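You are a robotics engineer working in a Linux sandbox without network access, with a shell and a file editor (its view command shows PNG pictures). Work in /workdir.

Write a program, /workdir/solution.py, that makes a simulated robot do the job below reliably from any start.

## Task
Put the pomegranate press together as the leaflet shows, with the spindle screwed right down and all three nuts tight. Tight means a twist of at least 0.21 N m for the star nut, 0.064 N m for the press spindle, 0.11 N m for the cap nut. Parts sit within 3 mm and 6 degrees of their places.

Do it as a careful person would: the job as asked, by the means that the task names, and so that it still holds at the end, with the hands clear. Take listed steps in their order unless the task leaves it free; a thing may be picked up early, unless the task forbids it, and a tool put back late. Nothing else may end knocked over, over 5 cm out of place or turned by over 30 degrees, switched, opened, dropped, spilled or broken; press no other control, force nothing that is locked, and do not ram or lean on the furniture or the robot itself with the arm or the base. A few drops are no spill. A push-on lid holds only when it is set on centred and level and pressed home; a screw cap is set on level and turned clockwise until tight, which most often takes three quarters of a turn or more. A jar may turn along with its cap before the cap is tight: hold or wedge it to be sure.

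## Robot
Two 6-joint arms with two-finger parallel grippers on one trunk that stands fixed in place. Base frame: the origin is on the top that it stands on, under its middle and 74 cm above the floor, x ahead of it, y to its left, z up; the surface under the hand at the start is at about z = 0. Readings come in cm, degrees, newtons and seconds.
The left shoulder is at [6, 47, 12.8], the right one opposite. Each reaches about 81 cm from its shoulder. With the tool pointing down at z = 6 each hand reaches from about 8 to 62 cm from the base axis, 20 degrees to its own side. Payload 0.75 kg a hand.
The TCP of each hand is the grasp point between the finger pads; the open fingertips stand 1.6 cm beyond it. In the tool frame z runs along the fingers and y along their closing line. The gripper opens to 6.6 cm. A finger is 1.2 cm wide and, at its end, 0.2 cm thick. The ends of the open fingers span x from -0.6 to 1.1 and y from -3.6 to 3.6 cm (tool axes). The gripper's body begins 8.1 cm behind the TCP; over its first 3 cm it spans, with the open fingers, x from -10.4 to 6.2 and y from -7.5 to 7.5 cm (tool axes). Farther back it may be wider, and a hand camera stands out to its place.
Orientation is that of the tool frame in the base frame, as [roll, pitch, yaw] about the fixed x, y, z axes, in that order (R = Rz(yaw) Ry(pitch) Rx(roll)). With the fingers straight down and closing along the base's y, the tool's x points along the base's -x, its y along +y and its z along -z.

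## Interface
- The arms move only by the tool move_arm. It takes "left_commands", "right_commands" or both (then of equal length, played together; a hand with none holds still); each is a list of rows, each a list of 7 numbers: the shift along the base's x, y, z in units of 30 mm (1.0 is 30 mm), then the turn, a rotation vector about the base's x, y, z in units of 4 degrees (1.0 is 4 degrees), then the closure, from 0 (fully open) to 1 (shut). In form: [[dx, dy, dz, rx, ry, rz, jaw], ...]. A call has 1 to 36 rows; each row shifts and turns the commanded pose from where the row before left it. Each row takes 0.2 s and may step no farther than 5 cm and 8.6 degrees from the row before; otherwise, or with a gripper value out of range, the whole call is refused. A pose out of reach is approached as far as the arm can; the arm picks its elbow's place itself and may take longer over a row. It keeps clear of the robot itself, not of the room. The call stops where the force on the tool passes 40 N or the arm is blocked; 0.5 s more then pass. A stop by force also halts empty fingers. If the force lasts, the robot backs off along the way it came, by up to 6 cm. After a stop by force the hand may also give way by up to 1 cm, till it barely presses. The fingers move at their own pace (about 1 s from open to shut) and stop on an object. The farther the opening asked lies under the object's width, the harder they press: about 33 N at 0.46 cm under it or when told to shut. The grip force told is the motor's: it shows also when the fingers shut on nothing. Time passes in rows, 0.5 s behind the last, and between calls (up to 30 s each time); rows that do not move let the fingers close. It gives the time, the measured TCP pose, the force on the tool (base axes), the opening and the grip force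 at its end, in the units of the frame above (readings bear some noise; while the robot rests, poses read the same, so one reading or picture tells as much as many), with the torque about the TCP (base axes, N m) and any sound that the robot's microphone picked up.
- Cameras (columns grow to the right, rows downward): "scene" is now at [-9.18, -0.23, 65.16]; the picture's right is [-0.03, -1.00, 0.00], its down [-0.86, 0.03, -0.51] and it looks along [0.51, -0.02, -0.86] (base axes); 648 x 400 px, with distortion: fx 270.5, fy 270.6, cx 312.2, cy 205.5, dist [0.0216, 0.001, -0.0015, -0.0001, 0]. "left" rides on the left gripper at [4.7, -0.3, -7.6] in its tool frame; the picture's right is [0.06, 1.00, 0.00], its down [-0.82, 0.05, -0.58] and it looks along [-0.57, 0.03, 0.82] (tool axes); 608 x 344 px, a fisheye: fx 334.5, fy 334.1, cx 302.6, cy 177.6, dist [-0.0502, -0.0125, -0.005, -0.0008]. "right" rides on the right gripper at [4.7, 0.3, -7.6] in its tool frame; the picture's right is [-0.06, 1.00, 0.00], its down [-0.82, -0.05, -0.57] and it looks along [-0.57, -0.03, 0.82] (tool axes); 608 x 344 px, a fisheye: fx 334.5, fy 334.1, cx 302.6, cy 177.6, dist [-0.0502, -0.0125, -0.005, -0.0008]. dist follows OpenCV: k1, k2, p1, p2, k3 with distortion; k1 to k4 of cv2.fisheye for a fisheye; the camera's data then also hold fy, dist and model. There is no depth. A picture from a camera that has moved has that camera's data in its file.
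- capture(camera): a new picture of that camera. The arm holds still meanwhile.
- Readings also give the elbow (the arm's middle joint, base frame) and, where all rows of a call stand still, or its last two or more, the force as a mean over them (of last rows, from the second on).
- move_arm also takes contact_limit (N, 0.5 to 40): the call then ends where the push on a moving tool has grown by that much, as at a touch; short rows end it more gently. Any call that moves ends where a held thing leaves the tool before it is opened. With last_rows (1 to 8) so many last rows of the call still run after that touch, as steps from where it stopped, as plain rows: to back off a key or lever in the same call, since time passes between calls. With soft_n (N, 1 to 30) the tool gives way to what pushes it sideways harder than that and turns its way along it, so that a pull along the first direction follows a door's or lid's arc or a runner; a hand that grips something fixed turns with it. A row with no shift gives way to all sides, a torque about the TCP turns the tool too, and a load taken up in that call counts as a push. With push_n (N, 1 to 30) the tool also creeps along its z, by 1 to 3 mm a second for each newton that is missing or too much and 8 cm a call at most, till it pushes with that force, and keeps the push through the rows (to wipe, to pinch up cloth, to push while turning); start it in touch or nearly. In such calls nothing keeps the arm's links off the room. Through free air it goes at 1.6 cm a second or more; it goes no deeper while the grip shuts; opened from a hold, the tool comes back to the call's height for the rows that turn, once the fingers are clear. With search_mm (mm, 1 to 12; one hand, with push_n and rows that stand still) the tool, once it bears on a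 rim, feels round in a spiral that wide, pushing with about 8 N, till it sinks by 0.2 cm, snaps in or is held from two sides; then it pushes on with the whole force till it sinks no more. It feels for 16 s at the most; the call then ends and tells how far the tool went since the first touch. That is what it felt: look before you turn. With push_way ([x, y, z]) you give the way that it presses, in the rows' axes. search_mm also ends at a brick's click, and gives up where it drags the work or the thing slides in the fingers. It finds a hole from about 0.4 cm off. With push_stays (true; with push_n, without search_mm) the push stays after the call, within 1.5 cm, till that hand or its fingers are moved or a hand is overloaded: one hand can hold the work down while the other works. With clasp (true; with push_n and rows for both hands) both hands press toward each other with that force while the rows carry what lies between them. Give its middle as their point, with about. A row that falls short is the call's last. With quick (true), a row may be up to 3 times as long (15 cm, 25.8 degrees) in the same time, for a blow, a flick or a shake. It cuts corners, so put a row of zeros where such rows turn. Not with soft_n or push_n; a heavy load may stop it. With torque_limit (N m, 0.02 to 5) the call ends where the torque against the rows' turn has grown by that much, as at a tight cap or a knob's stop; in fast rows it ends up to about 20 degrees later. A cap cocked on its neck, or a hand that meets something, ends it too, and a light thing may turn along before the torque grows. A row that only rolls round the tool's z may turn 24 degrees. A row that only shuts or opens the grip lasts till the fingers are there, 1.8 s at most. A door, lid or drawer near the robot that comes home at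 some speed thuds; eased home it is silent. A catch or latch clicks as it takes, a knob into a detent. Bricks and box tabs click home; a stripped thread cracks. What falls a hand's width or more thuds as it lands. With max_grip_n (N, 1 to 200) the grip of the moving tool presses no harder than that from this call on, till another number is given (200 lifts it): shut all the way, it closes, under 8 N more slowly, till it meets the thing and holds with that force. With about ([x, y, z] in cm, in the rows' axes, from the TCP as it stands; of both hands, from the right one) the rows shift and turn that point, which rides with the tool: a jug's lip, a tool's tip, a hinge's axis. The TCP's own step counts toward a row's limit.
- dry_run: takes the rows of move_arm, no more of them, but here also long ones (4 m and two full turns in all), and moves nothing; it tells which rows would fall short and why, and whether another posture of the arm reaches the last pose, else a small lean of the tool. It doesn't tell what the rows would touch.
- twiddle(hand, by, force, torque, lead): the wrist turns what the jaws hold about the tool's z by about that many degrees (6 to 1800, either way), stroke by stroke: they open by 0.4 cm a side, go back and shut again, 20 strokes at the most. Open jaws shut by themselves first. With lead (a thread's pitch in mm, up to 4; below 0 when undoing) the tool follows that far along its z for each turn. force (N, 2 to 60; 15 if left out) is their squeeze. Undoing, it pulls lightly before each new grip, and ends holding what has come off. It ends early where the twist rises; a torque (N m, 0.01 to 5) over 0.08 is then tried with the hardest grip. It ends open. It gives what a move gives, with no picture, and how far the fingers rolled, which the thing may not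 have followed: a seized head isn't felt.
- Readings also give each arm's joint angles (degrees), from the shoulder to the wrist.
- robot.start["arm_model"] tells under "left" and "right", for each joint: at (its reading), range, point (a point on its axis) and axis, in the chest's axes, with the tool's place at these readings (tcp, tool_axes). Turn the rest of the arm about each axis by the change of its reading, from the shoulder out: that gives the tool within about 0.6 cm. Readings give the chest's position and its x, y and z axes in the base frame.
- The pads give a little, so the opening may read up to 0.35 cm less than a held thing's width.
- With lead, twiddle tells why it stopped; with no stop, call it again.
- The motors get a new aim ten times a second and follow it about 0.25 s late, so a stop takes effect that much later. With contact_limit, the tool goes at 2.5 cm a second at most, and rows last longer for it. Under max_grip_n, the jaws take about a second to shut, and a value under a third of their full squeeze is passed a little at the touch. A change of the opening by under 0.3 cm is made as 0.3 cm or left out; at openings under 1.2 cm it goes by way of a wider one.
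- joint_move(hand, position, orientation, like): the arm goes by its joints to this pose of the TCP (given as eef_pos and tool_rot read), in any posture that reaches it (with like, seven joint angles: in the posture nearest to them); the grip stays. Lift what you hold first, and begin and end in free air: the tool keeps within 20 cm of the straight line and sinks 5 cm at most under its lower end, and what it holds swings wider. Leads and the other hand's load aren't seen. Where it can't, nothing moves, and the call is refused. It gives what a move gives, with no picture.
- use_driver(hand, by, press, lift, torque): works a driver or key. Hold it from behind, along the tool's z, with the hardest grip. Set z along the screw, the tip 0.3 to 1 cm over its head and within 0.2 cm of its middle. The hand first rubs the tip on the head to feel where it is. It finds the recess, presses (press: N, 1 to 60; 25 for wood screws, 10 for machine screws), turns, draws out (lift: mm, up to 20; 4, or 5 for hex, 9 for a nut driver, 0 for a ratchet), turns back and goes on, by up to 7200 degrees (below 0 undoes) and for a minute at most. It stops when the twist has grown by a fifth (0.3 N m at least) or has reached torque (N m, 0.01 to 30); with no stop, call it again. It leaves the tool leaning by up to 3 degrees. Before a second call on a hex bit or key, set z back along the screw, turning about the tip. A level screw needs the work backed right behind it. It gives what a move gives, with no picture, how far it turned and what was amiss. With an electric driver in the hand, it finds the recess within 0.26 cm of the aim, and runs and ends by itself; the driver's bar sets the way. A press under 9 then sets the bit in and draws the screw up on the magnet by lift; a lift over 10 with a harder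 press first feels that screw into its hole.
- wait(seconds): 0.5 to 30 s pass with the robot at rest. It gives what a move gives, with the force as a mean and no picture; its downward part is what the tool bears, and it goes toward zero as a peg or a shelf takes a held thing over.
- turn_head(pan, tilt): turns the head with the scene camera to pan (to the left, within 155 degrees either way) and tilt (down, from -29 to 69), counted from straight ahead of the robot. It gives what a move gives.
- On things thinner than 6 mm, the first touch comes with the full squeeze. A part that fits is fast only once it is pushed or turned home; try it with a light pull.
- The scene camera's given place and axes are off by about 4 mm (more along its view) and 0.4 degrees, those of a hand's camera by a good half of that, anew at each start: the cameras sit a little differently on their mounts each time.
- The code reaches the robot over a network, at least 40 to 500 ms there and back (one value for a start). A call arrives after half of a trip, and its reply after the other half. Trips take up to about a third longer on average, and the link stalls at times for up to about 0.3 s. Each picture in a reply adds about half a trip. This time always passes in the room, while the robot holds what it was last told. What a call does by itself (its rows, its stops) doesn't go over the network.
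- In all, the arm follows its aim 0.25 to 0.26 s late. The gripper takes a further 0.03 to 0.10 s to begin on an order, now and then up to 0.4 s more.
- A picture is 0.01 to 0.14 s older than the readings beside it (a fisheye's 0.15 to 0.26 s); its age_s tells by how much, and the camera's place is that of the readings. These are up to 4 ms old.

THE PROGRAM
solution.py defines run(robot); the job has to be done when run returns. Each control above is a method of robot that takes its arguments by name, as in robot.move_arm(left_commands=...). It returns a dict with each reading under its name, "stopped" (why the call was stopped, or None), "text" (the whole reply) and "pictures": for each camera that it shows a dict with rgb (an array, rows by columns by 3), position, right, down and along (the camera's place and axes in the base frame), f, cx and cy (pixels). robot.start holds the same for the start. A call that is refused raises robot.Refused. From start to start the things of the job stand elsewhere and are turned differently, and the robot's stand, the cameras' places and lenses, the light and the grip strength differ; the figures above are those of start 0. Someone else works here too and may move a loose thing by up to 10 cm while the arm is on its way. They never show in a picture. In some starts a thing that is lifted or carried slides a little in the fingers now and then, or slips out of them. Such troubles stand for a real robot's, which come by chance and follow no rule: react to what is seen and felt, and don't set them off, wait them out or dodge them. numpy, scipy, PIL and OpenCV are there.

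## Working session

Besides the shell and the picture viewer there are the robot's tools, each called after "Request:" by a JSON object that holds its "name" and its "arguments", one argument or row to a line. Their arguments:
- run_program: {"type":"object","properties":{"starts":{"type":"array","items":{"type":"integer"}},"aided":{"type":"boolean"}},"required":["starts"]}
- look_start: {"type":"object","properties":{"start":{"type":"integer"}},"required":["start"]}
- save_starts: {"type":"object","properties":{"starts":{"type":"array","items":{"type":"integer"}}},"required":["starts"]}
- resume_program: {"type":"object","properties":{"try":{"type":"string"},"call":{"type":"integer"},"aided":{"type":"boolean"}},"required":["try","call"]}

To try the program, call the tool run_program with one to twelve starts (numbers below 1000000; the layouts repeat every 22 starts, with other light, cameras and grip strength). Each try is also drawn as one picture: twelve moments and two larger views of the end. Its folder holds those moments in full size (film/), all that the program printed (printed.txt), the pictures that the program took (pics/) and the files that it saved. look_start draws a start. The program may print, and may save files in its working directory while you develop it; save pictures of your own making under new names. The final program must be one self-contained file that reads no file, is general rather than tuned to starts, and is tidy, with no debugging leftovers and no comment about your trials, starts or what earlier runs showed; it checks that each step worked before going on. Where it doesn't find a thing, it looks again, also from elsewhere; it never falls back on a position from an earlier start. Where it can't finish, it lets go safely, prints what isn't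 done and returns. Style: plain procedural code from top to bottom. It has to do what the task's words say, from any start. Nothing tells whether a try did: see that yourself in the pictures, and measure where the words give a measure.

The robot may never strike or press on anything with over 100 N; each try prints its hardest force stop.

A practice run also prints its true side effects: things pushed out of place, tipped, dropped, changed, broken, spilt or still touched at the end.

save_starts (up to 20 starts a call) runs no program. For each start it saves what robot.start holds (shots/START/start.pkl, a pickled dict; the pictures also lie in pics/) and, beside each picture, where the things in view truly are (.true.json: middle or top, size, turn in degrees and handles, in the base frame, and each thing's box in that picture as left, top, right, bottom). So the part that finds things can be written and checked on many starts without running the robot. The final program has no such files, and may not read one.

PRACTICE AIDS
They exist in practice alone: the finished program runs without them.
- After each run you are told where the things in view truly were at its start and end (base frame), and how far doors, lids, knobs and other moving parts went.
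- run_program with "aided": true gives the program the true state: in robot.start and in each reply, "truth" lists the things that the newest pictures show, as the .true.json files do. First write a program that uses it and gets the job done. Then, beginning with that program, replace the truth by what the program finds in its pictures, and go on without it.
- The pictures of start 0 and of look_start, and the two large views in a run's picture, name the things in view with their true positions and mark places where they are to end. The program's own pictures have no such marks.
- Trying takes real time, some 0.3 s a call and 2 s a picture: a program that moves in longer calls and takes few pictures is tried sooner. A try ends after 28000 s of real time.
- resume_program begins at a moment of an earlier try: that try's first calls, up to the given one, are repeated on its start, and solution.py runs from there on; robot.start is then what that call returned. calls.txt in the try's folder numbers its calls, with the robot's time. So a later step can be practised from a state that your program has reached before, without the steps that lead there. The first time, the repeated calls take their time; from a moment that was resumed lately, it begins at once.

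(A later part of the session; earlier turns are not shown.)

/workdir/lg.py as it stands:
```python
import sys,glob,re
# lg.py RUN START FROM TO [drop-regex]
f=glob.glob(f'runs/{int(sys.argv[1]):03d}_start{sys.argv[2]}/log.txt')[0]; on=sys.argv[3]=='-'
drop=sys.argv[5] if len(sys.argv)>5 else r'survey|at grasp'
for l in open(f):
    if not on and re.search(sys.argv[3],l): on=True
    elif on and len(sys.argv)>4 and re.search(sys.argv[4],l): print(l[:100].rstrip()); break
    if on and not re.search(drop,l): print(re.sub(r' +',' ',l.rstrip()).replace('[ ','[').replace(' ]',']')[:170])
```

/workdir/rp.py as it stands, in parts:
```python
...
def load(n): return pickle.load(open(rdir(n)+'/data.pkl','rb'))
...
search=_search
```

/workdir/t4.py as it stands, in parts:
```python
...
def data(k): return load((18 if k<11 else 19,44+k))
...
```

Request:
{"name": "run_program", "arguments": {
  "starts": [110,112,113,114,116,118,121,122,124,126,129,130],
  "aided": true
}}

```text
start 110: the program ran to its end; ended at 1003 s after 352 calls; force stops 0; side effects: none; picture: runs/027_start110/film.png
truly, at the start (base frame, cm): press base middle [27.1, -10.0, 9.5], turned -90.0 degrees; juice cup middle [42.8, -11.2, 2.0], turned 121.0 degrees; seed catcher middle [11.7, -17.1, 1.0], turned 45.0 degrees; juice pan middle [37.5, 13.5, 0.8], turned 110.0 degrees; drain disc middle [12.8, -6.9, 0.6], turned -10.0 degrees; press basket middle [17.8, 7.4, 2.8], turned 115.0 degrees; press plunger middle [20.3, 29.2, 2.9], turned 85.0 degrees; spacer tube middle [41.4, -24.5, 5.3], turned -90.0 degrees; spacer tube middle [41.4, -29.5, 5.3], turned -90.0 degrees; crossbar middle [44.0, -52.0, 0.9], turned -2.0 degrees; washer middle [41.4, -40.3, 1.7],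 turned -90.0 degrees; washer middle [41.4, -44.9, 1.7], turned -90.0 degrees; hand grip middle [21.9, -46.6, 0.6], turned -102.0 degrees; star nut middle [40.6, -18.2, 0.9], turned 133.0 degrees; star nut middle [35.2, -32.5, 0.9], turned 90.0 degrees; press spindle middle [45.8, -38.2, 1.3], turned 1.0 degrees
truly, at the end (base frame, cm): press base middle [29.0, -19.7, 9.5], turned -112.0 degrees; juice cup middle [24.4, -17.8, 3.4], turned -45.0 degrees; seed catcher middle [24.4, -17.7, 4.7], turned 46.0 degrees; juice pan middle [20.5, -8.4, 1.3], turned -146.0 degrees; drain disc middle [4.1, -6.2, 0.6], turned -11.0 degrees; press basket middle [17.8, 7.4, 2.8], turned 115.0 degrees; press plunger middle [20.3, 29.2, 2.9], turned 85.0 degrees; spacer tube middle [41.4, -24.5, 5.3], turned -90.0 degrees; spacer tube middle [41.4, -29.5, 5.3], turned -90.0 degrees; crossbar middle [44.0, -52.0, 0.9], turned -2.0 degrees; washer middle [41.4, -40.3, 1.7], turned -90.0 degrees; hand grip middle [21.9, -46.6, 0.6], turned -102.0 degrees; star nut middle [40.6, -18.2, 0.9], turned 133.0 degrees; star nut middle [35.2, -32.5, 0.9], turned 90.0 degrees; press spindle middle [45.8, -38.2, 1.3], turned 1.0 degrees; cap nut middle [31.1, -43.6, 0.9], turned 41.0 degrees
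['== catcher call 91 shot 25 t=208.3'] ['Trouble: the cup slipped out of the fingers.', 'Trouble: the pan or its place is not seen as it should be.', 'Trouble: the pan slipped out of the fingers.', 'Trouble: the pan is not where it was seen.', 'Trouble: the pan is not where it was seen.', 'Trouble: the pan is not where it was seen.', 'Trouble: the pan is not where it was seen.', 'Trouble: the pan is not to be found.']

start 112: the program ran to its end; ended at 2176 s after 900 calls; force stops 0; side effects: none; picture: runs/027_start112/film.png
truly, at the start (base frame, cm): press base middle [23.4, -28.4, 9.5], turned -125.0 degrees; juice cup middle [21.9, -52.0, 2.0], turned -32.0 degrees; seed catcher middle [2.4, -61.2, 1.0], turned 163.0 degrees; juice pan middle [35.4, 5.2, 0.8], turned 84.0 degrees; drain disc middle [20.9, -10.5, 0.6], turned 21.0 degrees; press basket middle [10.1, -6.5, 2.8], turned 51.0 degrees; press plunger middle [14.6, 4.4, 2.9], turned -51.0 degrees; spacer tube middle [41.5, -44.5, 5.3], turned -90.0 degrees; spacer tube middle [41.5, -49.5, 5.3], turned -90.0 degrees; crossbar middle [30.1, -51.4, 0.9], turned -92.0 degrees; hand grip middle [4.1, -32.1, 0.6], turned -118.0 degrees; star nut middle [39.2, -34.6, 0.9], turned 61.0 degrees; star nut middle [35.2, -52.5, 0.9], turned 90.0 degrees; press spindle middle [49.2, -46.9, 1.3], turned -19.0 degrees; cap nut middle [24.8, -62.3, 0.9], turned -118.0 degrees; tasting pick middle [40.3, 33.4, 4.3], turned -90.0 degrees
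truly, at the end (base frame, cm): press base middle [23.5, -28.4, 9.5], turned -124.0 degrees; juice cup middle [19.3, -25.5, 3.4], turned 49.0 degrees; seed catcher middle [19.2, -25.5, 4.7], turned -8.0 degrees; juice pan middle [25.1, -29.4, 7.0], turned -124.0 degrees; drain disc middle [26.4, -30.3, 7.2], turned -78.0 degrees; press basket middle [26.4, -30.2, 9.4], turned -102.0 degrees; press plunger middle [26.3, -30.1, 10.7], turned 35.0 degrees; spacer tube middle [30.1, -24.8, 11.2], turned -87.0 degrees; spacer tube middle [22.4, -36.0, 11.2], turned -162.0 degrees; crossbar middle [26.3, -30.4, 16.7], turned 55.0 degrees; washer middle [22.5, -35.9, 17.6], turned -58.0 degrees; hand grip middle [26.2, -30.4, 20.4], turned -116.0 degrees; star nut middle [30.1, -24.7, 18.6], turned 78.0 degrees; star nut middle [22.4, -35.9, 18.6], turned 3.0 degrees; press spindle middle [26.3, -30.4, 17.9], turned 157.0 degrees; cap nut middle [26.3, -30.4, 21.9], turned -80.0 degrees
['== cap call 899 shot 152 t=2168.8'] ['The press is put together.']

start 113: the program ran to its end; ended at 657 s after 226 calls; force stops 0; side effects: none; picture: runs/027_start113/film.png
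truly, at the start (base frame, cm): press base middle [32.1, -15.0, 9.5], turned -90.0 degrees; juice cup middle [47.1, -20.8, 2.0], turned -147.0 degrees; seed catcher middle [24.7, -37.8, 1.0], turned -90.0 degrees; juice pan middle [33.6, 6.2, 0.8], turned 86.0 degrees; drain disc middle [17.7, 4.6, 0.6], turned -17.0 degrees; press basket middle [16.6, -13.3, 2.8], turned -27.0 degrees; press plunger middle [40.4, 25.7, 2.9], turned 99.0 degrees; spacer tube middle [46.5, -29.5, 5.3], turned -90.0 degrees; spacer tube middle [46.5, -34.5, 5.3], turned -90.0 degrees; crossbar middle [18.2, -29.8, 0.9], turned -91.0 degrees; washer middle [46.5, -45.3, 1.7], turned -90.0 degrees; hand grip middle [23.3, -48.6, 0.6], turned -63.0 degrees; star nut middle [33.3, -31.9, 0.9], turned 43.0 degrees; star nut middle [32.8, -39.3, 0.9], turned 1.0 degrees; press spindle middle [63.5, -28.9, 1.3], turned 54.0 degrees; cap nut middle [40.2, -45.7, 0.9], turned -130.0 degrees
truly, at the end (base frame, cm): press base middle [32.1, -15.0, 9.5], turned -90.0 degrees; juice cup middle [51.1, -22.5, 2.4], turned 156.0 degrees; seed catcher middle [24.7, -37.8, 1.0], turned -90.0 degrees; juice pan middle [33.6, 6.2, 0.8], turned 86.0 degrees; drain disc middle [17.7, 4.6, 0.6], turned -17.0 degrees; press basket middle [16.6, -13.3, 2.8], turned -27.0 degrees; press plunger middle [40.4, 25.7, 2.9], turned 99.0 degrees; spacer tube middle [46.5, -29.5, 5.3], turned -90.0 degrees; spacer tube middle [46.5, -34.5, 5.3], turned -90.0 degrees; crossbar middle [18.2, -29.8, 0.9], turned -91.0 degrees; washer middle [46.5, -45.3, 1.7], turned -90.0 degrees; washer middle [46.5, -49.9, 1.7], turned -90.0 degrees; hand grip middle [23.3, -48.6, 0.6], turned -63.0 degrees; star nut middle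 [33.3, -31.9, 0.9], turned 43.0 degrees; star nut middle [32.8, -39.3, 0.9], turned 1.0 degrees; press spindle middle [63.5, -28.9, 1.3], turned 54.0 degrees
['== ready call 46 shot 15 t=128.9'] ['Trouble: the cup slipped out of the fingers.', 'Trouble: the cup is not where it was seen.', 'Trouble: the cup is not to be found.', 'Trouble: the cup is not where it was seen.', 'Trouble: the cup is not to be found.', 'Trouble: the cup is not where it was seen.', 'Trouble: the cup is not to be found.', 'Trouble: the cup is not where it was seen.']

start 114: the program ran to its end; ended at 1964 s after 942 calls; force stops 0; side effects: none; picture: runs/027_start114/film.png
truly, at the start (base frame, cm): press base middle [32.6, -15.2, 9.5], turned -92.0 degrees; juice cup middle [46.7, -14.3, 2.0], turned 2.0 degrees; seed catcher middle [24.6, -48.4, 1.0], turned -151.0 degrees; juice pan middle [43.1, 9.3, 0.8], turned -92.0 degrees; drain disc middle [22.9, 1.6, 0.6], turned 164.0 degrees; press basket middle [17.1, -11.4, 2.8], turned 79.0 degrees; press plunger middle [18.7, 19.1, 2.9], turned -30.0 degrees; spacer tube middle [46.5, -29.5, 5.3], turned -90.0 degrees; spacer tube middle [46.5, -34.5, 5.3], turned -90.0 degrees; crossbar middle [34.0, -39.1, 0.9], turned -95.0 degrees; washer middle [46.5, -45.3, 1.7], turned -90.0 degrees; washer middle [46.5, -49.9, 1.7], turned -90.0 degrees; hand grip middle [22.9, -37.0, 0.6], turned 144.0 degrees; star nut middle [39.8, -30.4, 0.9], turned 88.0 degrees; star nut middle [39.9, -36.3, 0.9], turned 97.0 degrees; press spindle middle [56.6, -45.1, 1.3], turned -55.0 degrees
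truly, at the end (base frame, cm): press base middle [32.6, -15.2, 9.5], turned -92.0 degrees; juice cup middle [27.6, -15.1, 3.4], turned -106.0 degrees; seed catcher middle [29.9, -10.5, 2.4], turned -125.0 degrees; juice pan middle [34.4, -15.3, 7.0], turned -92.0 degrees; drain disc middle [35.9, -15.4, 7.2], turned -80.0 degrees; press basket middle [36.0, -15.4, 9.4], turned 75.0 degrees; press plunger middle [35.9, -15.3, 10.7], turned -107.0 degrees; spacer tube middle [36.3, -8.5, 11.2], turned -70.0 degrees; spacer tube middle [35.7, -22.2, 11.2], turned -55.0 degrees; crossbar middle [36.0, -15.3, 16.7], turned -92.0 degrees; hand grip middle [36.0, -15.3, 20.4], turned -115.0 degrees; star nut middle [35.7, -22.1, 18.6], turned 31.0 degrees; star nut middle [36.3, -8.6, 18.6], turned 171.0 degrees; press spindle middle [36.0, -15.3, 17.9], turned 154.0 degrees; cap nut middle [36.0, -15.3, 21.9], turned 74.0 degrees; glazed scallop middle [27.4, 47.2, 1.4], turned 90.0 degrees
['== cap call 941 shot 167 t=1956.8'] ['Trouble: a straight move is out of reach.', 'The press is put together.']

start 116: the program ran to its end; ended at 2133 s after 935 calls; force stops 0; side effects: none; picture: runs/027_start116/film.png
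truly, at the start (base frame, cm): press base middle [32.1, -20.0, 9.5], turned -90.0 degrees; juice cup middle [24.4, -37.0, 2.0], turned 60.0 degrees; seed catcher middle [64.5, -45.2, 1.0], turned -70.0 degrees; juice pan middle [35.7, 12.5, 0.8], turned 73.0 degrees; drain disc middle [16.8, 0.9, 0.6], turned -154.0 degrees; press basket middle [30.1, -4.4, 2.8], turned -16.0 degrees; press plunger middle [40.6, -4.4, 2.9], turned -18.0 degrees; spacer tube middle [46.5, -34.5, 5.3], turned -90.0 degrees; spacer tube middle [46.5, -39.5, 5.3], turned -90.0 degrees; crossbar middle [14.4, -22.6, 0.9], turned 97.0 degrees; washer middle [46.5, -50.3, 1.7], turned -90.0 degrees; hand grip middle [37.2, -50.9, 0.6], turned 94.0 degrees; star nut middle [39.1, -36.0, 0.9], turned 102.0 degrees; star nut middle [32.8, -44.2, 0.9], turned 109.0 degrees; press spindle middle [54.9, -39.5, 1.3], turned -81.0 degrees; cap nut middle [29.0, -51.4, 0.9], turned 99.0 degrees
truly, at the end (base frame, cm): press base middle [32.0, -20.0, 9.5], turned -89.0 degrees; juice cup middle [26.9, -20.1, 3.4], turned -121.0 degrees; seed catcher middle [27.0, -20.1, 4.7], turned -96.0 degrees; juice pan middle [33.9, -20.1, 7.0], turned -89.0 degrees; drain disc middle [35.5, -20.6, 8.0], turned 124.0 degrees; press basket middle [35.5, -20.6, 9.4], turned 148.0 degrees; press plunger middle [35.6, -21.5, 11.3], turned 92.0 degrees; spacer tube middle [35.3, -13.1, 11.2], turned 128.0 degrees; spacer tube middle [35.4, -26.8, 11.2], turned 53.0 degrees; crossbar middle [35.4, -19.9, 16.7], turned -89.0 degrees; washer middle [35.5, -26.7, 17.6], turned -128.0 degrees; hand grip middle [35.4, -19.9, 20.4], turned -83.0 degrees; star nut middle [35.5, -26.7, 18.6], turned 94.0 degrees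; star nut middle [35.3, -13.1, 18.6], turned -162.0 degrees; press spindle middle [35.4, -19.9, 17.9], turned -175.0 degrees; cap nut middle [35.4, -19.9, 21.9], turned 107.0 degrees
['== cap call 934 shot 174 t=2124.2'] ['Trouble: the catcher is not where it was seen.', 'The press is put together.']

start 118: the program ran to its end; ended at 1293 s after 501 calls; force stops 0; side effects: none; picture: runs/027_start118/film.png
truly, at the start (base frame, cm): press base middle [26.2, -10.0, 9.5], turned -89.0 degrees; juice cup middle [12.4, -20.8, 2.0], turned 44.0 degrees; seed catcher middle [55.9, -21.1, 1.0], turned -95.0 degrees; juice pan middle [31.7, 10.6, 0.8], turned -76.0 degrees; drain disc middle [15.4, 16.6, 0.6], turned 142.0 degrees; press basket middle [35.0, 27.5, 2.8], turned -143.0 degrees; press plunger middle [24.7, 26.1, 2.9], turned 103.0 degrees; spacer tube middle [41.5, -24.5, 5.3], turned -90.0 degrees; spacer tube middle [41.5, -29.5, 5.3], turned -90.0 degrees; crossbar middle [29.5, -31.5, 0.9], turned -90.0 degrees; washer middle [41.5, -40.3, 1.7], turned -90.0 degrees; washer middle [41.5, -44.9, 1.7], turned -90.0 degrees; hand grip middle [50.8, -42.2, 0.6], turned 27.0 degrees; star nut middle [40.4, -13.4, 0.9], turned 106.0 degrees; star nut middle [24.0, -23.1, 0.9], turned -62.0 degrees; press spindle middle [49.9, -35.1, 1.3], turned -173.0 degrees
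truly, at the end (base frame, cm): press base middle [26.2, -10.1, 9.5], turned -89.0 degrees; juice cup middle [21.2, -10.1, 3.4], turned 58.0 degrees; seed catcher middle [21.1, -10.2, 4.7], turned 83.0 degrees; juice pan middle [28.1, -10.1, 7.0], turned -89.0 degrees; press basket middle [29.6, -10.1, 9.4], turned -86.0 degrees; press plunger middle [29.6, -10.0, 10.7], turned 164.0 degrees; spacer tube middle [29.4, -3.3, 11.2], turned 113.0 degrees; spacer tube middle [29.7, -16.9, 11.2], turned -163.0 degrees; crossbar middle [29.5, -10.1, 16.7], turned -89.0 degrees; washer middle [39.8, -1.4, 0.1], turned -1.0 degrees; washer middle [41.5, -44.9, 1.7], turned -90.0 degrees; hand grip middle [50.8, -42.2, 0.6], turned 27.0 degrees; star nut middle [40.4, -13.4, 0.9], turned 106.0 degrees; star nut middle [24.0, -23.1, 0.9], turned -62.0 degrees; press spindle middle [49.9, -35.1, 1.3], turned -173.0 degrees; cap nut middle [24.3, -45.5, 0.9], turned 105.0 degrees
['== bar call 427 shot 95 t=1088.1'] ['Trouble: a straight move is out of reach.', 'Trouble: the washer 1 is not on its seat.', "Trouble: the washer 1 can't be taken.", "Trouble: the washer 1 can't be taken.", "Trouble: the washer 1 can't be taken.", "Trouble: the washer 1 can't be taken.", "Trouble: the washer 1 can't be taken.", "Trouble: the washer 1 can't be taken."]

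start 121: the program ran to its end; ended at 2393 s after 1035 calls; force stops 0; side effects: none; picture: runs/027_start121/film.png
truly, at the start (base frame, cm): press base middle [32.8, -17.7, 9.5], turned -87.0 degrees; juice cup middle [29.3, -38.6, 2.0], turned -146.0 degrees; seed catcher middle [17.8, -9.3, 1.0], turned -103.0 degrees; juice pan middle [44.2, 10.2, 0.8], turned 77.0 degrees; drain disc middle [28.2, -3.7, 0.6], turned 177.0 degrees; press basket middle [29.3, 5.7, 2.8], turned 114.0 degrees; press plunger middle [30.0, 17.3, 2.9], turned -78.0 degrees; spacer tube middle [47.8, -30.2, 5.3], turned -90.0 degrees; spacer tube middle [47.8, -35.2, 5.3], turned -90.0 degrees; crossbar middle [46.5, -18.3, 0.9], turned 86.0 degrees; washer middle [47.7, -46.0, 1.7], turned -90.0 degrees; washer middle [47.7, -50.6, 1.7], turned -90.0 degrees; hand grip middle [21.1, -45.0, 0.6], turned 180.0 degrees; star nut middle [36.1, -31.3, 0.9], turned -69.0 degrees; star nut middle [36.1, -37.1, 0.9], turned 88.0 degrees; press spindle middle [65.3, -25.8, 1.3], turned 54.0 degrees
truly, at the end (base frame, cm): press base middle [32.7, -17.7, 9.5], turned -86.0 degrees; juice cup middle [27.7, -18.0, 3.4], turned -113.0 degrees; seed catcher middle [27.6, -18.1, 4.7], turned -55.0 degrees; juice pan middle [34.5, -17.7, 7.0], turned -87.0 degrees; drain disc middle [36.0, -17.6, 7.2], turned -170.0 degrees; press basket middle [35.9, -17.6, 9.4], turned 164.0 degrees; press plunger middle [35.8, -17.6, 10.7], turned -118.0 degrees; spacer tube middle [35.7, -10.8, 11.2], turned -72.0 degrees; spacer tube middle [36.6, -24.2, 11.2], turned 101.0 degrees; crossbar middle [36.1, -17.5, 16.7], turned -86.0 degrees; washer middle [35.7, -10.7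, 17.6], turned 4.0 degrees; washer middle [36.5, -24.3, 17.6], turned 94.0 degrees; hand grip middle [21.1, -45.0, 0.6], turned 180.0 degrees; star nut middle [35.7, -10.7, 18.6], turned -144.0 degrees; star nut middle [36.5, -24.3, 18.6], turned 106.0 degrees; press spindle middle [67.0, -25.6, 1.3], turned 80.0 degrees
['== star 2 call 665 shot 128 t=1415.7'] ['Trouble: the spindle is not on its seat.', 'Trouble: the spindle is not where it was seen.', 'Trouble: the spindle is not to be found.', 'Trouble: the spindle is not where it was seen.', 'Trouble: the spindle is not to be found.', 'Trouble: the spindle is not to be found.', 'Trouble: the spindle is not to be found.', 'Trouble: the spindle is not to be found.']

start 122: the program ran to its end; ended at 2256 s after 869 calls; force stops 0; side effects: none; picture: runs/027_start122/film.png
truly, at the start (base frame, cm): press base middle [35.9, -8.5, 9.5], turned -85.0 degrees; juice cup middle [58.1, -19.0, 2.0], turned -173.0 degrees; seed catcher middle [13.0, -18.2, 1.0], turned 0.0 degrees; juice pan middle [37.0, 11.4, 0.8], turned -88.0 degrees; drain disc middle [16.5, -8.1, 0.6], turned 33.0 degrees; press basket middle [23.4, 11.3, 2.8], turned 51.0 degrees; press plunger middle [6.5, 13.4, 2.9], turned -10.0 degrees; spacer tube middle [41.9, -25.1, 5.3], turned -89.0 degrees; spacer tube middle [41.9, -30.1, 5.3], turned -89.0 degrees; crossbar middle [28.8, -34.1, 0.9], turned -101.0 degrees; washer middle [42.1, -40.9, 1.7], turned -89.0 degrees; washer middle [42.2, -45.5, 1.7], turned -89.0 degrees; hand grip middle [18.9, -39.5, 0.6], turned 97.0 degrees; star nut middle [35.6, -23.3, 0.9], turned 94.0 degrees; star nut middle [35.6, -36.0, 0.9], turned 96.0 degrees; press spindle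 middle [44.6, -34.9, 2.1], turned 152.0 degrees
truly, at the end (base frame, cm): press base middle [32.9, -10.5, 9.5], turned -60.0 degrees; juice cup middle [28.5, -12.9, 3.4], turned 179.0 degrees; seed catcher middle [28.6, -12.9, 4.7], turned -74.0 degrees; juice pan middle [34.5, -9.4, 7.0], turned -60.0 degrees; drain disc middle [35.9, -8.6, 7.2], turned 117.0 degrees; press basket middle [35.9, -8.6, 9.4], turned -12.0 degrees; press plunger middle [36.1, -8.6, 10.7], turned -72.0 degrees; spacer tube middle [32.4, -2.9, 11.2], turned 67.0 degrees; spacer tube middle [39.2, -14.5, 11.2], turned -7.0 degrees; crossbar middle [35.8, -8.7, 16.7], turned -60.0 degrees; washer middle [42.1, -45.6, 1.7], turned -88.0 degrees; hand grip middle [18.9, -39.5, 0.6], turned 97.0 degrees; star nut middle [35.6, -23.3, 0.9], turned 94.0 degrees; star nut middle [35.6, -36.0, 0.9], turned 96.0 degrees; press spindle middle [63.7, -30.4, 1.3], turned 12.0 degrees; cap nut middle [35.8, -44.0, 0.9], turned 103.0 degrees
['== bar call 462 shot 96 t=1066.8'] ['Trouble: the cup slipped out of the fingers.', 'Trouble: the cup is not where it was seen.', 'Trouble: the washer 1 is not on its seat.', 'Trouble: the washer 1 is not to be found.', 'Trouble: the washer 1 is not to be found.', 'Trouble: the washer 1 is not to be found.', 'Trouble: the washer 1 is not to be found.', 'Trouble: the washer 1 is not to be found.']

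start 124: the program ran to its end; ended at 3294 s after 1160 calls; force stops 0; side effects: none; picture: runs/027_start124/film.png
truly, at the start (base frame, cm): press base middle [29.3, -16.6, 9.5], turned -95.0 degrees; juice cup middle [59.5, -45.9, 2.0], turned 108.0 degrees; seed catcher middle [16.8, -32.3, 1.0], turned 19.0 degrees; juice pan middle [41.8, 6.8, 0.8], turned 68.0 degrees; drain disc middle [14.4, -9.8, 0.6], turned -43.0 degrees; press basket middle [26.3, 2.6, 2.8], turned -103.0 degrees; press plunger middle [25.7, 17.9, 2.9], turned 34.0 degrees; spacer tube middle [46.4, -29.5, 5.3], turned -90.0 degrees; spacer tube middle [46.4, -34.5, 5.3], turned -90.0 degrees; crossbar middle [30.0, -36.2, 0.9], turned -76.0 degrees; washer middle [46.4, -45.3, 1.7], turned -90.0 degrees; washer middle [46.4, -49.9, 1.7], turned -90.0 degrees; hand grip middle [20.6, -46.7, 0.6], turned -101.0 degrees; star nut middle [45.7, -12.8, 0.9], turned -16.0 degrees; star nut middle [45.9, -23.8, 0.9], turned -144.0 degrees; press spindle middle [52.3, -35.4, 1.3], turned 46.0 degrees
truly, at the end (base frame, cm): press base middle [29.4, -16.5, 9.5], turned -94.0 degrees; juice cup middle [24.4, -16.0, 3.4], turned -114.0 degrees; seed catcher middle [28.0, -5.5, 1.0], turned 120.0 degrees; juice pan middle [31.3, -16.5, 7.0], turned -94.0 degrees; press basket middle [32.9, -16.5, 9.4], turned 27.0 degrees; press plunger middle [33.0, -16.4, 10.7], turned 119.0 degrees; spacer tube middle [33.4, -9.9, 11.2], turned 94.0 degrees; spacer tube middle [32.3, -23.5, 11.2], turned -57.0 degrees; crossbar middle [32.7, -16.7, 16.7], turned 86.0 degrees; hand grip middle [32.7, -16.7, 20.4], turned -79.0 degrees; star nut middle [32.3, -23.5, 18.6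], turned 151.0 degrees; star nut middle [33.3, -9.9, 18.6], turned 165.0 degrees; press spindle middle [32.7, -16.7, 17.9], turned -79.0 degrees; cap nut middle [32.7, -16.7, 21.9], turned -135.0 degrees; glazed scallop middle [27.5, 47.2, 1.4], turned 90.0 degrees; oil cruet middle [21.0, -66.0, 3.8], turned -90.0 degrees
['== cap call 1159 shot 198 t=3285.1'] ['Trouble: the pan does not go into its place.', 'Trouble: the bar slipped out of the fingers.', 'The press is put together.']

start 126: the program ran to its end; ended at 0 s after 0 calls; force stops 0; side effects: none; picture: runs/027_start126/film.png
truly, at the start (base frame, cm): press base middle [32.0, -6.1, 9.5], turned -93.0 degrees; juice cup middle [17.9, -15.3, 2.0], turned 14.0 degrees; seed catcher middle [51.1, -45.8, 1.0], turned -8.0 degrees; juice pan middle [34.2, 13.1, 0.8], turned -179.0 degrees; drain disc middle [10.2, 25.2, 0.6], turned -34.0 degrees; press basket middle [17.4, 14.0, 2.8], turned 107.0 degrees; press plunger middle [34.5, 26.9, 2.9], turned 16.0 degrees; spacer tube middle [48.7, -17.5, 5.3], turned -89.0 degrees; spacer tube middle [48.8, -22.5, 5.3], turned -89.0 degrees; crossbar middle [22.7, -31.4, 0.9], turned 58.0 degrees; washer middle [49.0, -33.3, 1.7], turned -89.0 degrees; washer middle [49.0, -37.9, 1.7], turned -89.0 degrees; hand grip middle [23.5, -44.5, 0.6], turned 177.0 degrees; star nut middle [37.2, -33.6, 0.9], turned -5.0 degrees; star nut middle [36.6, -39.2, 0.9], turned -27.0 degrees; press spindle middle [53.0, -29.8, 1.3], turned -44.0 degrees
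truly, at the end (base frame, cm): press base middle [32.0, -6.1, 9.5], turned -93.0 degrees; juice cup middle [17.9, -15.3, 2.0], turned 14.0 degrees; seed catcher middle [51.1, -45.8, 1.0], turned -8.0 degrees; juice pan middle [34.2, 13.1, 0.8], turned -179.0 degrees; drain disc middle [10.2, 25.2, 0.6], turned -34.0 degrees; press basket middle [17.4, 14.0, 2.8], turned 107.0 degrees; press plunger middle [34.5, 26.9, 2.9], turned 16.0 degrees; spacer tube middle [48.7, -17.5, 5.3], turned -89.0 degrees; spacer tube middle [48.8, -22.5, 5.3], turned -89.0 degrees; crossbar middle [22.7, -31.4, 0.9], turned 58.0 degrees; washer middle [49.0, -33.3, 1.7], turned -89.0 degrees; washer middle [49.0, -37.9, 1.7], turned -89.0 degrees; hand grip middle [23.5, -44.5, 0.6], turned 177.0 degrees; star nut middle [37.2, -33.6, 0.9], turned -5.0 degrees; star nut middle [36.6, -39.2, 0.9], turned -27.0 degrees; press spindle middle [53.0, -29.8, 1.3], turned -44.0 degrees
[] ['CRASH Traceback (most recent call last):']

start 129: the program ran to its end; ended at 2394 s after 965 calls; force stops 0; side effects: none; picture: runs/027_start129/film.png
truly, at the start (base frame, cm): press base middle [29.3, -9.9, 9.5], turned -1.0 degrees; juice cup middle [43.1, -11.7, 2.0], turned -78.0 degrees; seed catcher middle [22.3, -28.2, 1.0], turned 72.0 degrees; juice pan middle [39.2, 16.8, 0.8], turned -86.0 degrees; drain disc middle [12.7, 15.6, 0.6], turned -31.0 degrees; press basket middle [10.9, -7.5, 2.8], turned -159.0 degrees; press plunger middle [24.4, 20.0, 2.9], turned 120.0 degrees; spacer tube middle [41.5, -24.5, 5.3], turned -90.0 degrees; spacer tube middle [41.5, -29.5, 5.3], turned -90.0 degrees; crossbar middle [29.4, -31.5, 0.9], turned -90.0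 degrees; washer middle [41.4, -40.3, 1.7], turned -90.0 degrees; washer middle [41.4, -44.9, 1.7], turned -90.0 degrees; hand grip middle [12.7, -24.1, 0.6], turned -30.0 degrees; star nut middle [41.8, -18.4, 0.9], turned -174.0 degrees; star nut middle [34.3, -39.8, 0.9], turned -92.0 degrees; press spindle middle [47.6, -29.8, 1.3], turned -119.0 degrees
truly, at the end (base frame, cm): press base middle [29.1, -10.2, 9.5], turned -4.0 degrees; juice cup middle [28.8, -15.2, 3.4], turned 70.0 degrees; seed catcher middle [28.9, -15.1, 4.7], turned -67.0 degrees; juice pan middle [29.3, -8.5, 7.0], turned -4.0 degrees; drain disc middle [29.4, -7.0, 7.2], turned -23.0 degrees; press basket middle [29.4, -7.0, 9.4], turned 121.0 degrees; press plunger middle [29.3, -7.1, 10.7], turned 116.0 degrees; spacer tube middle [22.6, -6.5, 11.2], turned -161.0 degrees; crossbar middle [29.3, -6.8, 16.7], turned -4.0 degrees; hand grip middle [29.3, -6.9, 20.4], turned -77.0 degrees; star nut middle [36.1, -7.3, 18.6], turned 37.0 degrees; star nut middle [22.5, -6.4, 18.6], turned 60.0 degrees; cap nut middle [29.3, -6.8, 21.9], turned 109.0 degrees; tasting pick middle [40.3, 53.4, 4.3], turned -90.0 degrees; tasting pick middle [40.3, 48.9, 4.3], turned -90.0 degrees; glazed scallop middle [22.4, 52.2, 1.4], turned 90.0 degrees
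['== cap call 964 shot 164 t=2385.3'] ["Trouble: the pan can't be taken.", 'Trouble: the plunger is not where it was seen.', 'The press is put together.']

start 130: the program ran to its end; ended at 453 s after 129 calls; force stops 0; side effects: none; picture: runs/027_start130/film.png
truly, at the start (base frame, cm): press base middle [39.1, -8.9, 9.5], turned -1.0 degrees; juice cup middle [17.7, -17.0, 2.0], turned -96.0 degrees; seed catcher middle [21.6, -42.2, 1.0], turned -157.0 degrees; juice pan middle [41.3, 19.8, 0.8], turned 63.0 degrees; drain disc middle [7.3, 16.6, 0.6], turned -9.0 degrees; press basket middle [23.4, -5.6, 2.8], turned -63.0 degrees; press plunger middle [18.5, 5.3, 2.9], turned 140.0 degrees; spacer tube middle [46.5, -24.5, 5.3], turned -90.0 degrees; spacer tube middle [46.5, -29.5, 5.3], turned -90.0 degrees; crossbar middle [14.9, -31.6, 0.9], turned -18.0 degrees; washer middle [46.5, -40.3, 1.7], turned -90.0 degrees; washer middle [46.5, -44.9, 1.7], turned -90.0 degrees; hand grip middle [32.3, -35.9, 0.6], turned 154.0 degrees; star nut middle [29.7, -23.4, 0.9], turned 85.0 degrees; star nut middle [36.2, -26.9, 0.9], turned 79.0 degrees; press spindle middle [60.0, -32.7, 1.3], turned -177.0 degrees
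truly, at the end (base frame, cm): press base middle [39.1, -8.9, 9.5], turned -1.0 degrees; juice cup middle [39.0, -13.9, 3.4], turned -55.0 degrees; seed catcher middle [21.6, -42.2, 1.0], turned -157.0 degrees; juice pan middle [41.3, 19.8, 0.8], turned 63.0 degrees; drain disc middle [7.3, 16.6, 0.6], turned -9.0 degrees; press basket middle [23.4, -5.6, 2.8], turned -63.0 degrees; press plunger middle [18.5, 5.3, 2.9], turned 140.0 degrees; spacer tube middle [46.5, -24.5, 5.3], turned -90.0 degrees; spacer tube middle [46.5, -29.5, 5.3], turned -90.0 degrees; crossbar middle [14.9, -31.6, 0.9], turned -18.0 degrees; washer middle [46.5, -40.3, 1.7], turned -90.0 degrees; washer middle [46.5, -44.9, 1.7], turned -90.0 degrees; hand grip middle [32.3, -35.9, 0.6], turned 154.0 degrees; star nut middle [29.7, -23.4, 0.9], turned 85.0 degrees; star nut middle [36.2, -26.9, 0.9], turned 79.0 degrees; press spindle middle [60.0, -32.7, 1.3], turned -177.0 degrees
['== cup call 83 shot 25 t=248.8'] ["Trouble: the catcher can't be taken that way.", "Trouble: the catcher can't be taken that way.", "Trouble: the catcher can't be taken that way.", "Trouble: the catcher can't be taken that way.", "Trouble: the catcher can't be taken that way.", "Trouble: the catcher can't be taken that way.", "Trouble: the catcher can't be taken that way.", "Trouble: the catcher can't be taken that way."]
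```

```bash
cd /workdir; cat runs/027_start126/log.txt | tail -15; for s in 110 113 122; do echo "--- $s"; python lg.py 027 $s '== ready' '== cup' | head -22 | cut -c1-220; done; echo; python lg.py 027 130 '== cup' 'zzz' | head -12
```

```text
         ~^^^^^^^
  File "solution.py", line 2440, in run
    if keep_trying(job, get_ready):
       ~~~~~~~~~~~^^^^^^^^^^^^^^^^
  File "solution.py", line 2431, in keep_trying
    step(job, *arguments)
    ~~~~^^^^^^^^^^^^^^^^^
  File "solution.py", line 2328, in get_ready
    regain_aim(job, arm)
    ~~~~~~~~~~^^^^^^^^^^
  File "solution.py", line 883, in regain_aim
    aim = forward(arm.side, np.clip(arm.q - arm.sag * BEARS_WEIGHT, JOINT_LOW, JOINT_HIGH))
                                    ~~~~~~^~~~~~~~~~~~~~~~~~~~~~~~
TypeError: unsupported operand type(s) for -: 'NoneType' and 'float'

--- 110
== ready call 37 shot 12 t=92.1
 grasp 2.99
 look 0.44 0.72 [-0.22 -0.47 -0.13] 0
 look 0.38 0.88 [-0.05 -0.02 -0.07] 0
 look 0.32 0.76 [0.12 0.03 0.08] 0
 gap 4.63 10.1
 !! 53 move_arm stopped in row 21 (right hand): the held thing left the tool; the commanded pose is now the measured one []
Trouble: the cup slipped out of the fingers.
 seated [0. 0.] | true [0. -8.5 1.4] tilt 0 yaw 69 base [30.5 -10. -90.]
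 seated 0.49@-0.09 0.39@-0.07 0.27@0.33 [-0.05 0.] | true [0. -8.5 1.4] tilt 0 yaw 69 base [30.5 -10. -90.]
== cup call 63 shot 18 t=157.9
--- 113
== ready call 46 shot 15 t=128.9
 grasp 3.0
 look 0.45 0.98 [-0.1 -0.05 -0.08] 0
 look 0.4 0.97 [0.03 -0.08 -0.04] 0
 look 0.34 0.96 [0.01 -0. 0.03] 0
 gap 4.76 10.3
 !! 60 move_arm stopped in row 11 (right hand): the held thing left the tool; the commanded pose is now the measured one ['heard: thud']
Trouble: the cup slipped out of the fingers.
 grasp 3.0
 look 0.11 0.93 [0.6 0.14 0.05] 0
Trouble: the cup is not where it was seen.
 sweep ['cup'] {}
 sweep ['cup'] {}
 sweep ['cup'] {}
 sweep ['cup'] {}
 sweep ['cup'] {}
 sweep ['cup'] {}
 sweep ['cup'] {}
 sweep ['cup'] {}
 sweep ['cup'] {}
 sweep ['cup'] {}
 sweep ['cup'] {}
--- 122
== ready call 39 shot 13 t=97.5
 grasp 2.15
 look 0.39 0.69 [-0.4 -0.62 -0.07] 0
 look 0.36 0.71 [-0.04 -0.01 0.04] 0
 look 0.31 0.46 [0.09 0.13 0.11] 0
 gap 4.75 9.9
 !! 52 move_arm stopped in row 6 (right hand): the held thing left the tool; the commanded pose is now the measured one []
Trouble: the cup slipped out of the fingers.
 grasp 2.38
 look 0.05 0.1 [1.46 -0.26 -0.01] 0
Trouble: the cup is not where it was seen.
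 grasp 2.99
 look 0.4 0.5 [-0.3 -0.4 -0.08] 0
 look 0.29 0.5 [-0.07 0.04 0.07] 0
 look 0.28 0.33 [0.03 0.03 0.06] 0
 gap 4.68 9.4
 line up 0.32 0.41 [0.25 -0.01 0.53 0.02 -0.26 -0.05]
 est-true (mid) [0.05 0.13 0.17] tilt 0.4 0.0 yaw
 down -0.3 0.13 0.14 [-0.15 0.15] [-1.6, -7.3, 6.8]
 est-true (mid) [0.05 0.15 0.16] tilt 0.2 1.0 yaw
 centred [-0.11 0.13 -0.19 0.06 -0.57 0.16] [0.03 0.03]
 seated 0.33@0.08 0.18@0.42 0.16@0.48 [-0.01 0.06] | true [-0.04 -8.42 1.4] tilt 0 yaw -120 base [39.3 -8.2 -85.]

== cup call 83 shot 25 t=248.8
 grasp 1.84
 look 0.58 0.48 [-1.07 0.66 0.01] 0
Trouble: the catcher can't be taken that way.
 grasp 1.84
 look 0.58 0.46 [-1.07 0.64 0.01] 0
Trouble: the catcher can't be taken that way.
 grasp 1.84
 look 0.56 0.45 [-1.09 0.66 0.02] 0
Trouble: the catcher can't be taken that way.
 grasp 1.84
 look 0.56 0.45 [-1.07 0.67 0.04] 0
```

```bash
cd /workdir; cat src/c_arm.py; cat > z11.py <<'E'
exec(open('rp.py').read())
import re
for d in sorted(glob.glob('runs/0[12][0-9]_start*')):
    try: D=pickle.load(open(d+'/data.pkl','rb'))['log']; txt=open(d+'/log.txt').read().split('\n')
    except Exception as e: continue
    for i,l in enumerate(txt):
        if 'slipped' in l:
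            m=re.search(r'!! (\d+)',txt[i-1])
            if not m: print(d[5:],l[9:25],'no stop');continue
            k=int(m[1]); n,kw,r=D[k-1]; h='right' if 'right_commands' in kw else 'left'
            j=k-1
            while j>0 and not ('max_grip_n' in D[j][1]): j-=1
            print(d[5:],l[9:22],k,re.search(r'row \d+',txt[i-1])[0],'calls since grip',k-1-j,'t',round(r['time']-D[j][2]['time'],1),'pos',r[h+'_eef_pos'],'from',D[j][2][h+'_eef_pos'],'thud' in txt[i-1])
E
python z11.py; ls runs | wc -l
```

```text
from a_geo import *
# ---------------------------------------------------------------- arm geometry

UPPER_ARM, FOREARM, WRIST_TO_TCP, CRANK = 30.594, 30.0, 19.97, 11.25
SHOULDER = {"left": np.array([6.0, 47.0, 12.8]), "right": np.array([6.0, -47.0, 12.8])}
JOINT_LOW = np.array([-165.0, -98, 5, -120, 6, -170])
JOINT_HIGH = np.array([165.0, 66, 172, 120, 123.5, 170])
JOINT_MIDDLE = np.array([0.0, 0, 90, 0, 85, 0])


def nod(degrees):
    c, s = np.cos(np.radians(degrees)), np.sin(np.radians(degrees))
    return np.array([[c, 0, s, 0], [0, 1, 0, 0], [-s, 0, c, 0], [0, 0, 0, 1.0]])


def arm_links(side, q):
    """Frames of the upper arm, the forearm and the tool."""
    upper = pose(SHOULDER[side]) @ spin(q[0]) @ nod(q[1] + CRANK)
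    fore = upper @ pose(UP * UPPER_ARM) @ nod(q[2] - CRANK)
    return upper, fore, fore @ pose(UP * FOREARM) @ spin(q[3]) @ nod(q[4]) @ spin(q[5]) @ pose(UP * WRIST_TO_TCP)


def forward(side, q):
    return arm_links(side, q)[2]


def inverse(side, T):
    """Joint angles with the elbow up, or None where the wrist does not reach."""
    wrist = T[:3, 3] - T[:3, 2] * WRIST_TO_TCP - SHOULDER[side]
    cosine = (wrist @ wrist - UPPER_ARM ** 2 - FOREARM ** 2) / (2 * UPPER_ARM * FOREARM)
    if abs(cosine) > 1:
        return None
    bend = np.arccos(cosine)
    rise = np.arctan2(norm(wrist[:2]), wrist[2]) - np.arctan2(FOREARM * np.sin(bend), UPPER_ARM + FOREARM * cosine)
    waist, rise, bend = bearing(wrist), np.degrees(rise), np.degrees(bend)
    M = (spin(waist) @ nod(rise + bend)).T @ T
    return np.array([waist, rise - CRANK, bend + CRANK, bearing(M[:2, 2]), tilt_of(M), bearing((-M[2, 0], M[2, 1]))])


def within_limits(q, margin=0.0):
    return q is not None and bool(np.all(q > JOINT_LOW + margin) and np.all(q < JOINT_HIGH - margin))


def true_pose(arm, q):
    """Where the tool really is at these motor angles."""
    return forward(arm.side, q + arm.errors[:6] + arm.errors[6:] * (q - JOINT_MIDDLE) / 100)


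def hand_pose(arm):
    return true_pose(arm, arm.q)


def motor_angles(arm, T):
    q = inverse(arm.side, T)
    if q is None:
        return None
    return JOINT_MIDDLE + (q - arm.errors[:6] - JOINT_MIDDLE) / (1 + arm.errors[6:] / 100)


def tool_pose(point, azimuth, lean=0.0):
    """Fingers down, camera facing the azimuth; a lean swings the fingertips that way."""
    return flat(*point, azimuth) @ nod(180 - lean)


def read_pose(reply, side):
    return pose(reply[side + "_eef_pos"], Rotation.from_euler("xyz", reply[side + "_tool_rot"], degrees=True).as_matrix())
020_start17 washer 2 slipped no stop
020_start4 pan slipped o 177 row 6 calls since grip 32 t 105.8 pos [40.86, -14.6, 9.76] from [20.31, -2.43, 2.03] False
021_start66 spindle slipp 991 row 9 calls since grip 1 t 2.6 pos [46.39, -39.21, 7.15] from [46.2, -39.19, 2.65] False
023_start103 tube 1 slippe 385 row 9 calls since grip 1 t 2.7 pos [41.36, -24.95, 12.24] from [41.45, -24.84, 8.9] False
023_start109 pan slipped o 129 row 29 calls since grip 18 t 45.7 pos [32.63, -22.06, 19.51] from [38.69, 1.81, 1.88] True
023_start93 spindle slipp 719 row 8 calls since grip 1 t 2.6 pos [40.09, -30.82, 4.58] from [39.94, -30.86, 1.25] False
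023_start95 disc slipped  208 row 7 calls since grip 1 t 2.5 pos [24.16, -3.22, 3.09] from [24.16, -3.19, 1.79] False
027_start110 the cup slipp 53 row 21 calls since grip 3 t 15.4 pos [21.69, -9.89, 7.39] from [42.72, -11.46, 3.57] False
027_start110 the pan slipp 219 row 13 calls since grip 37 t 108.2 pos [34.92, -13.91, 24.36] from [13.13, -16.32, 2.46] True
027_start113 the cup slipp 60 row 11 calls since grip 3 t 7.4 pos [39.99, -16.69, 20.49] from [47.48, -20.93, 3.14] True
027_start122 the cup slipp 52 row 6 calls since grip 3 t 7.1 pos [58.12, -19.25, 12.39] from [58.21, -19.31, 3.75] False
027_start124 the bar slipp 552 row 8 calls since grip 2 t 5.4 pos [30.09, -35.92, 12.43] from [30.15, -35.79, 1.8] False
79
```

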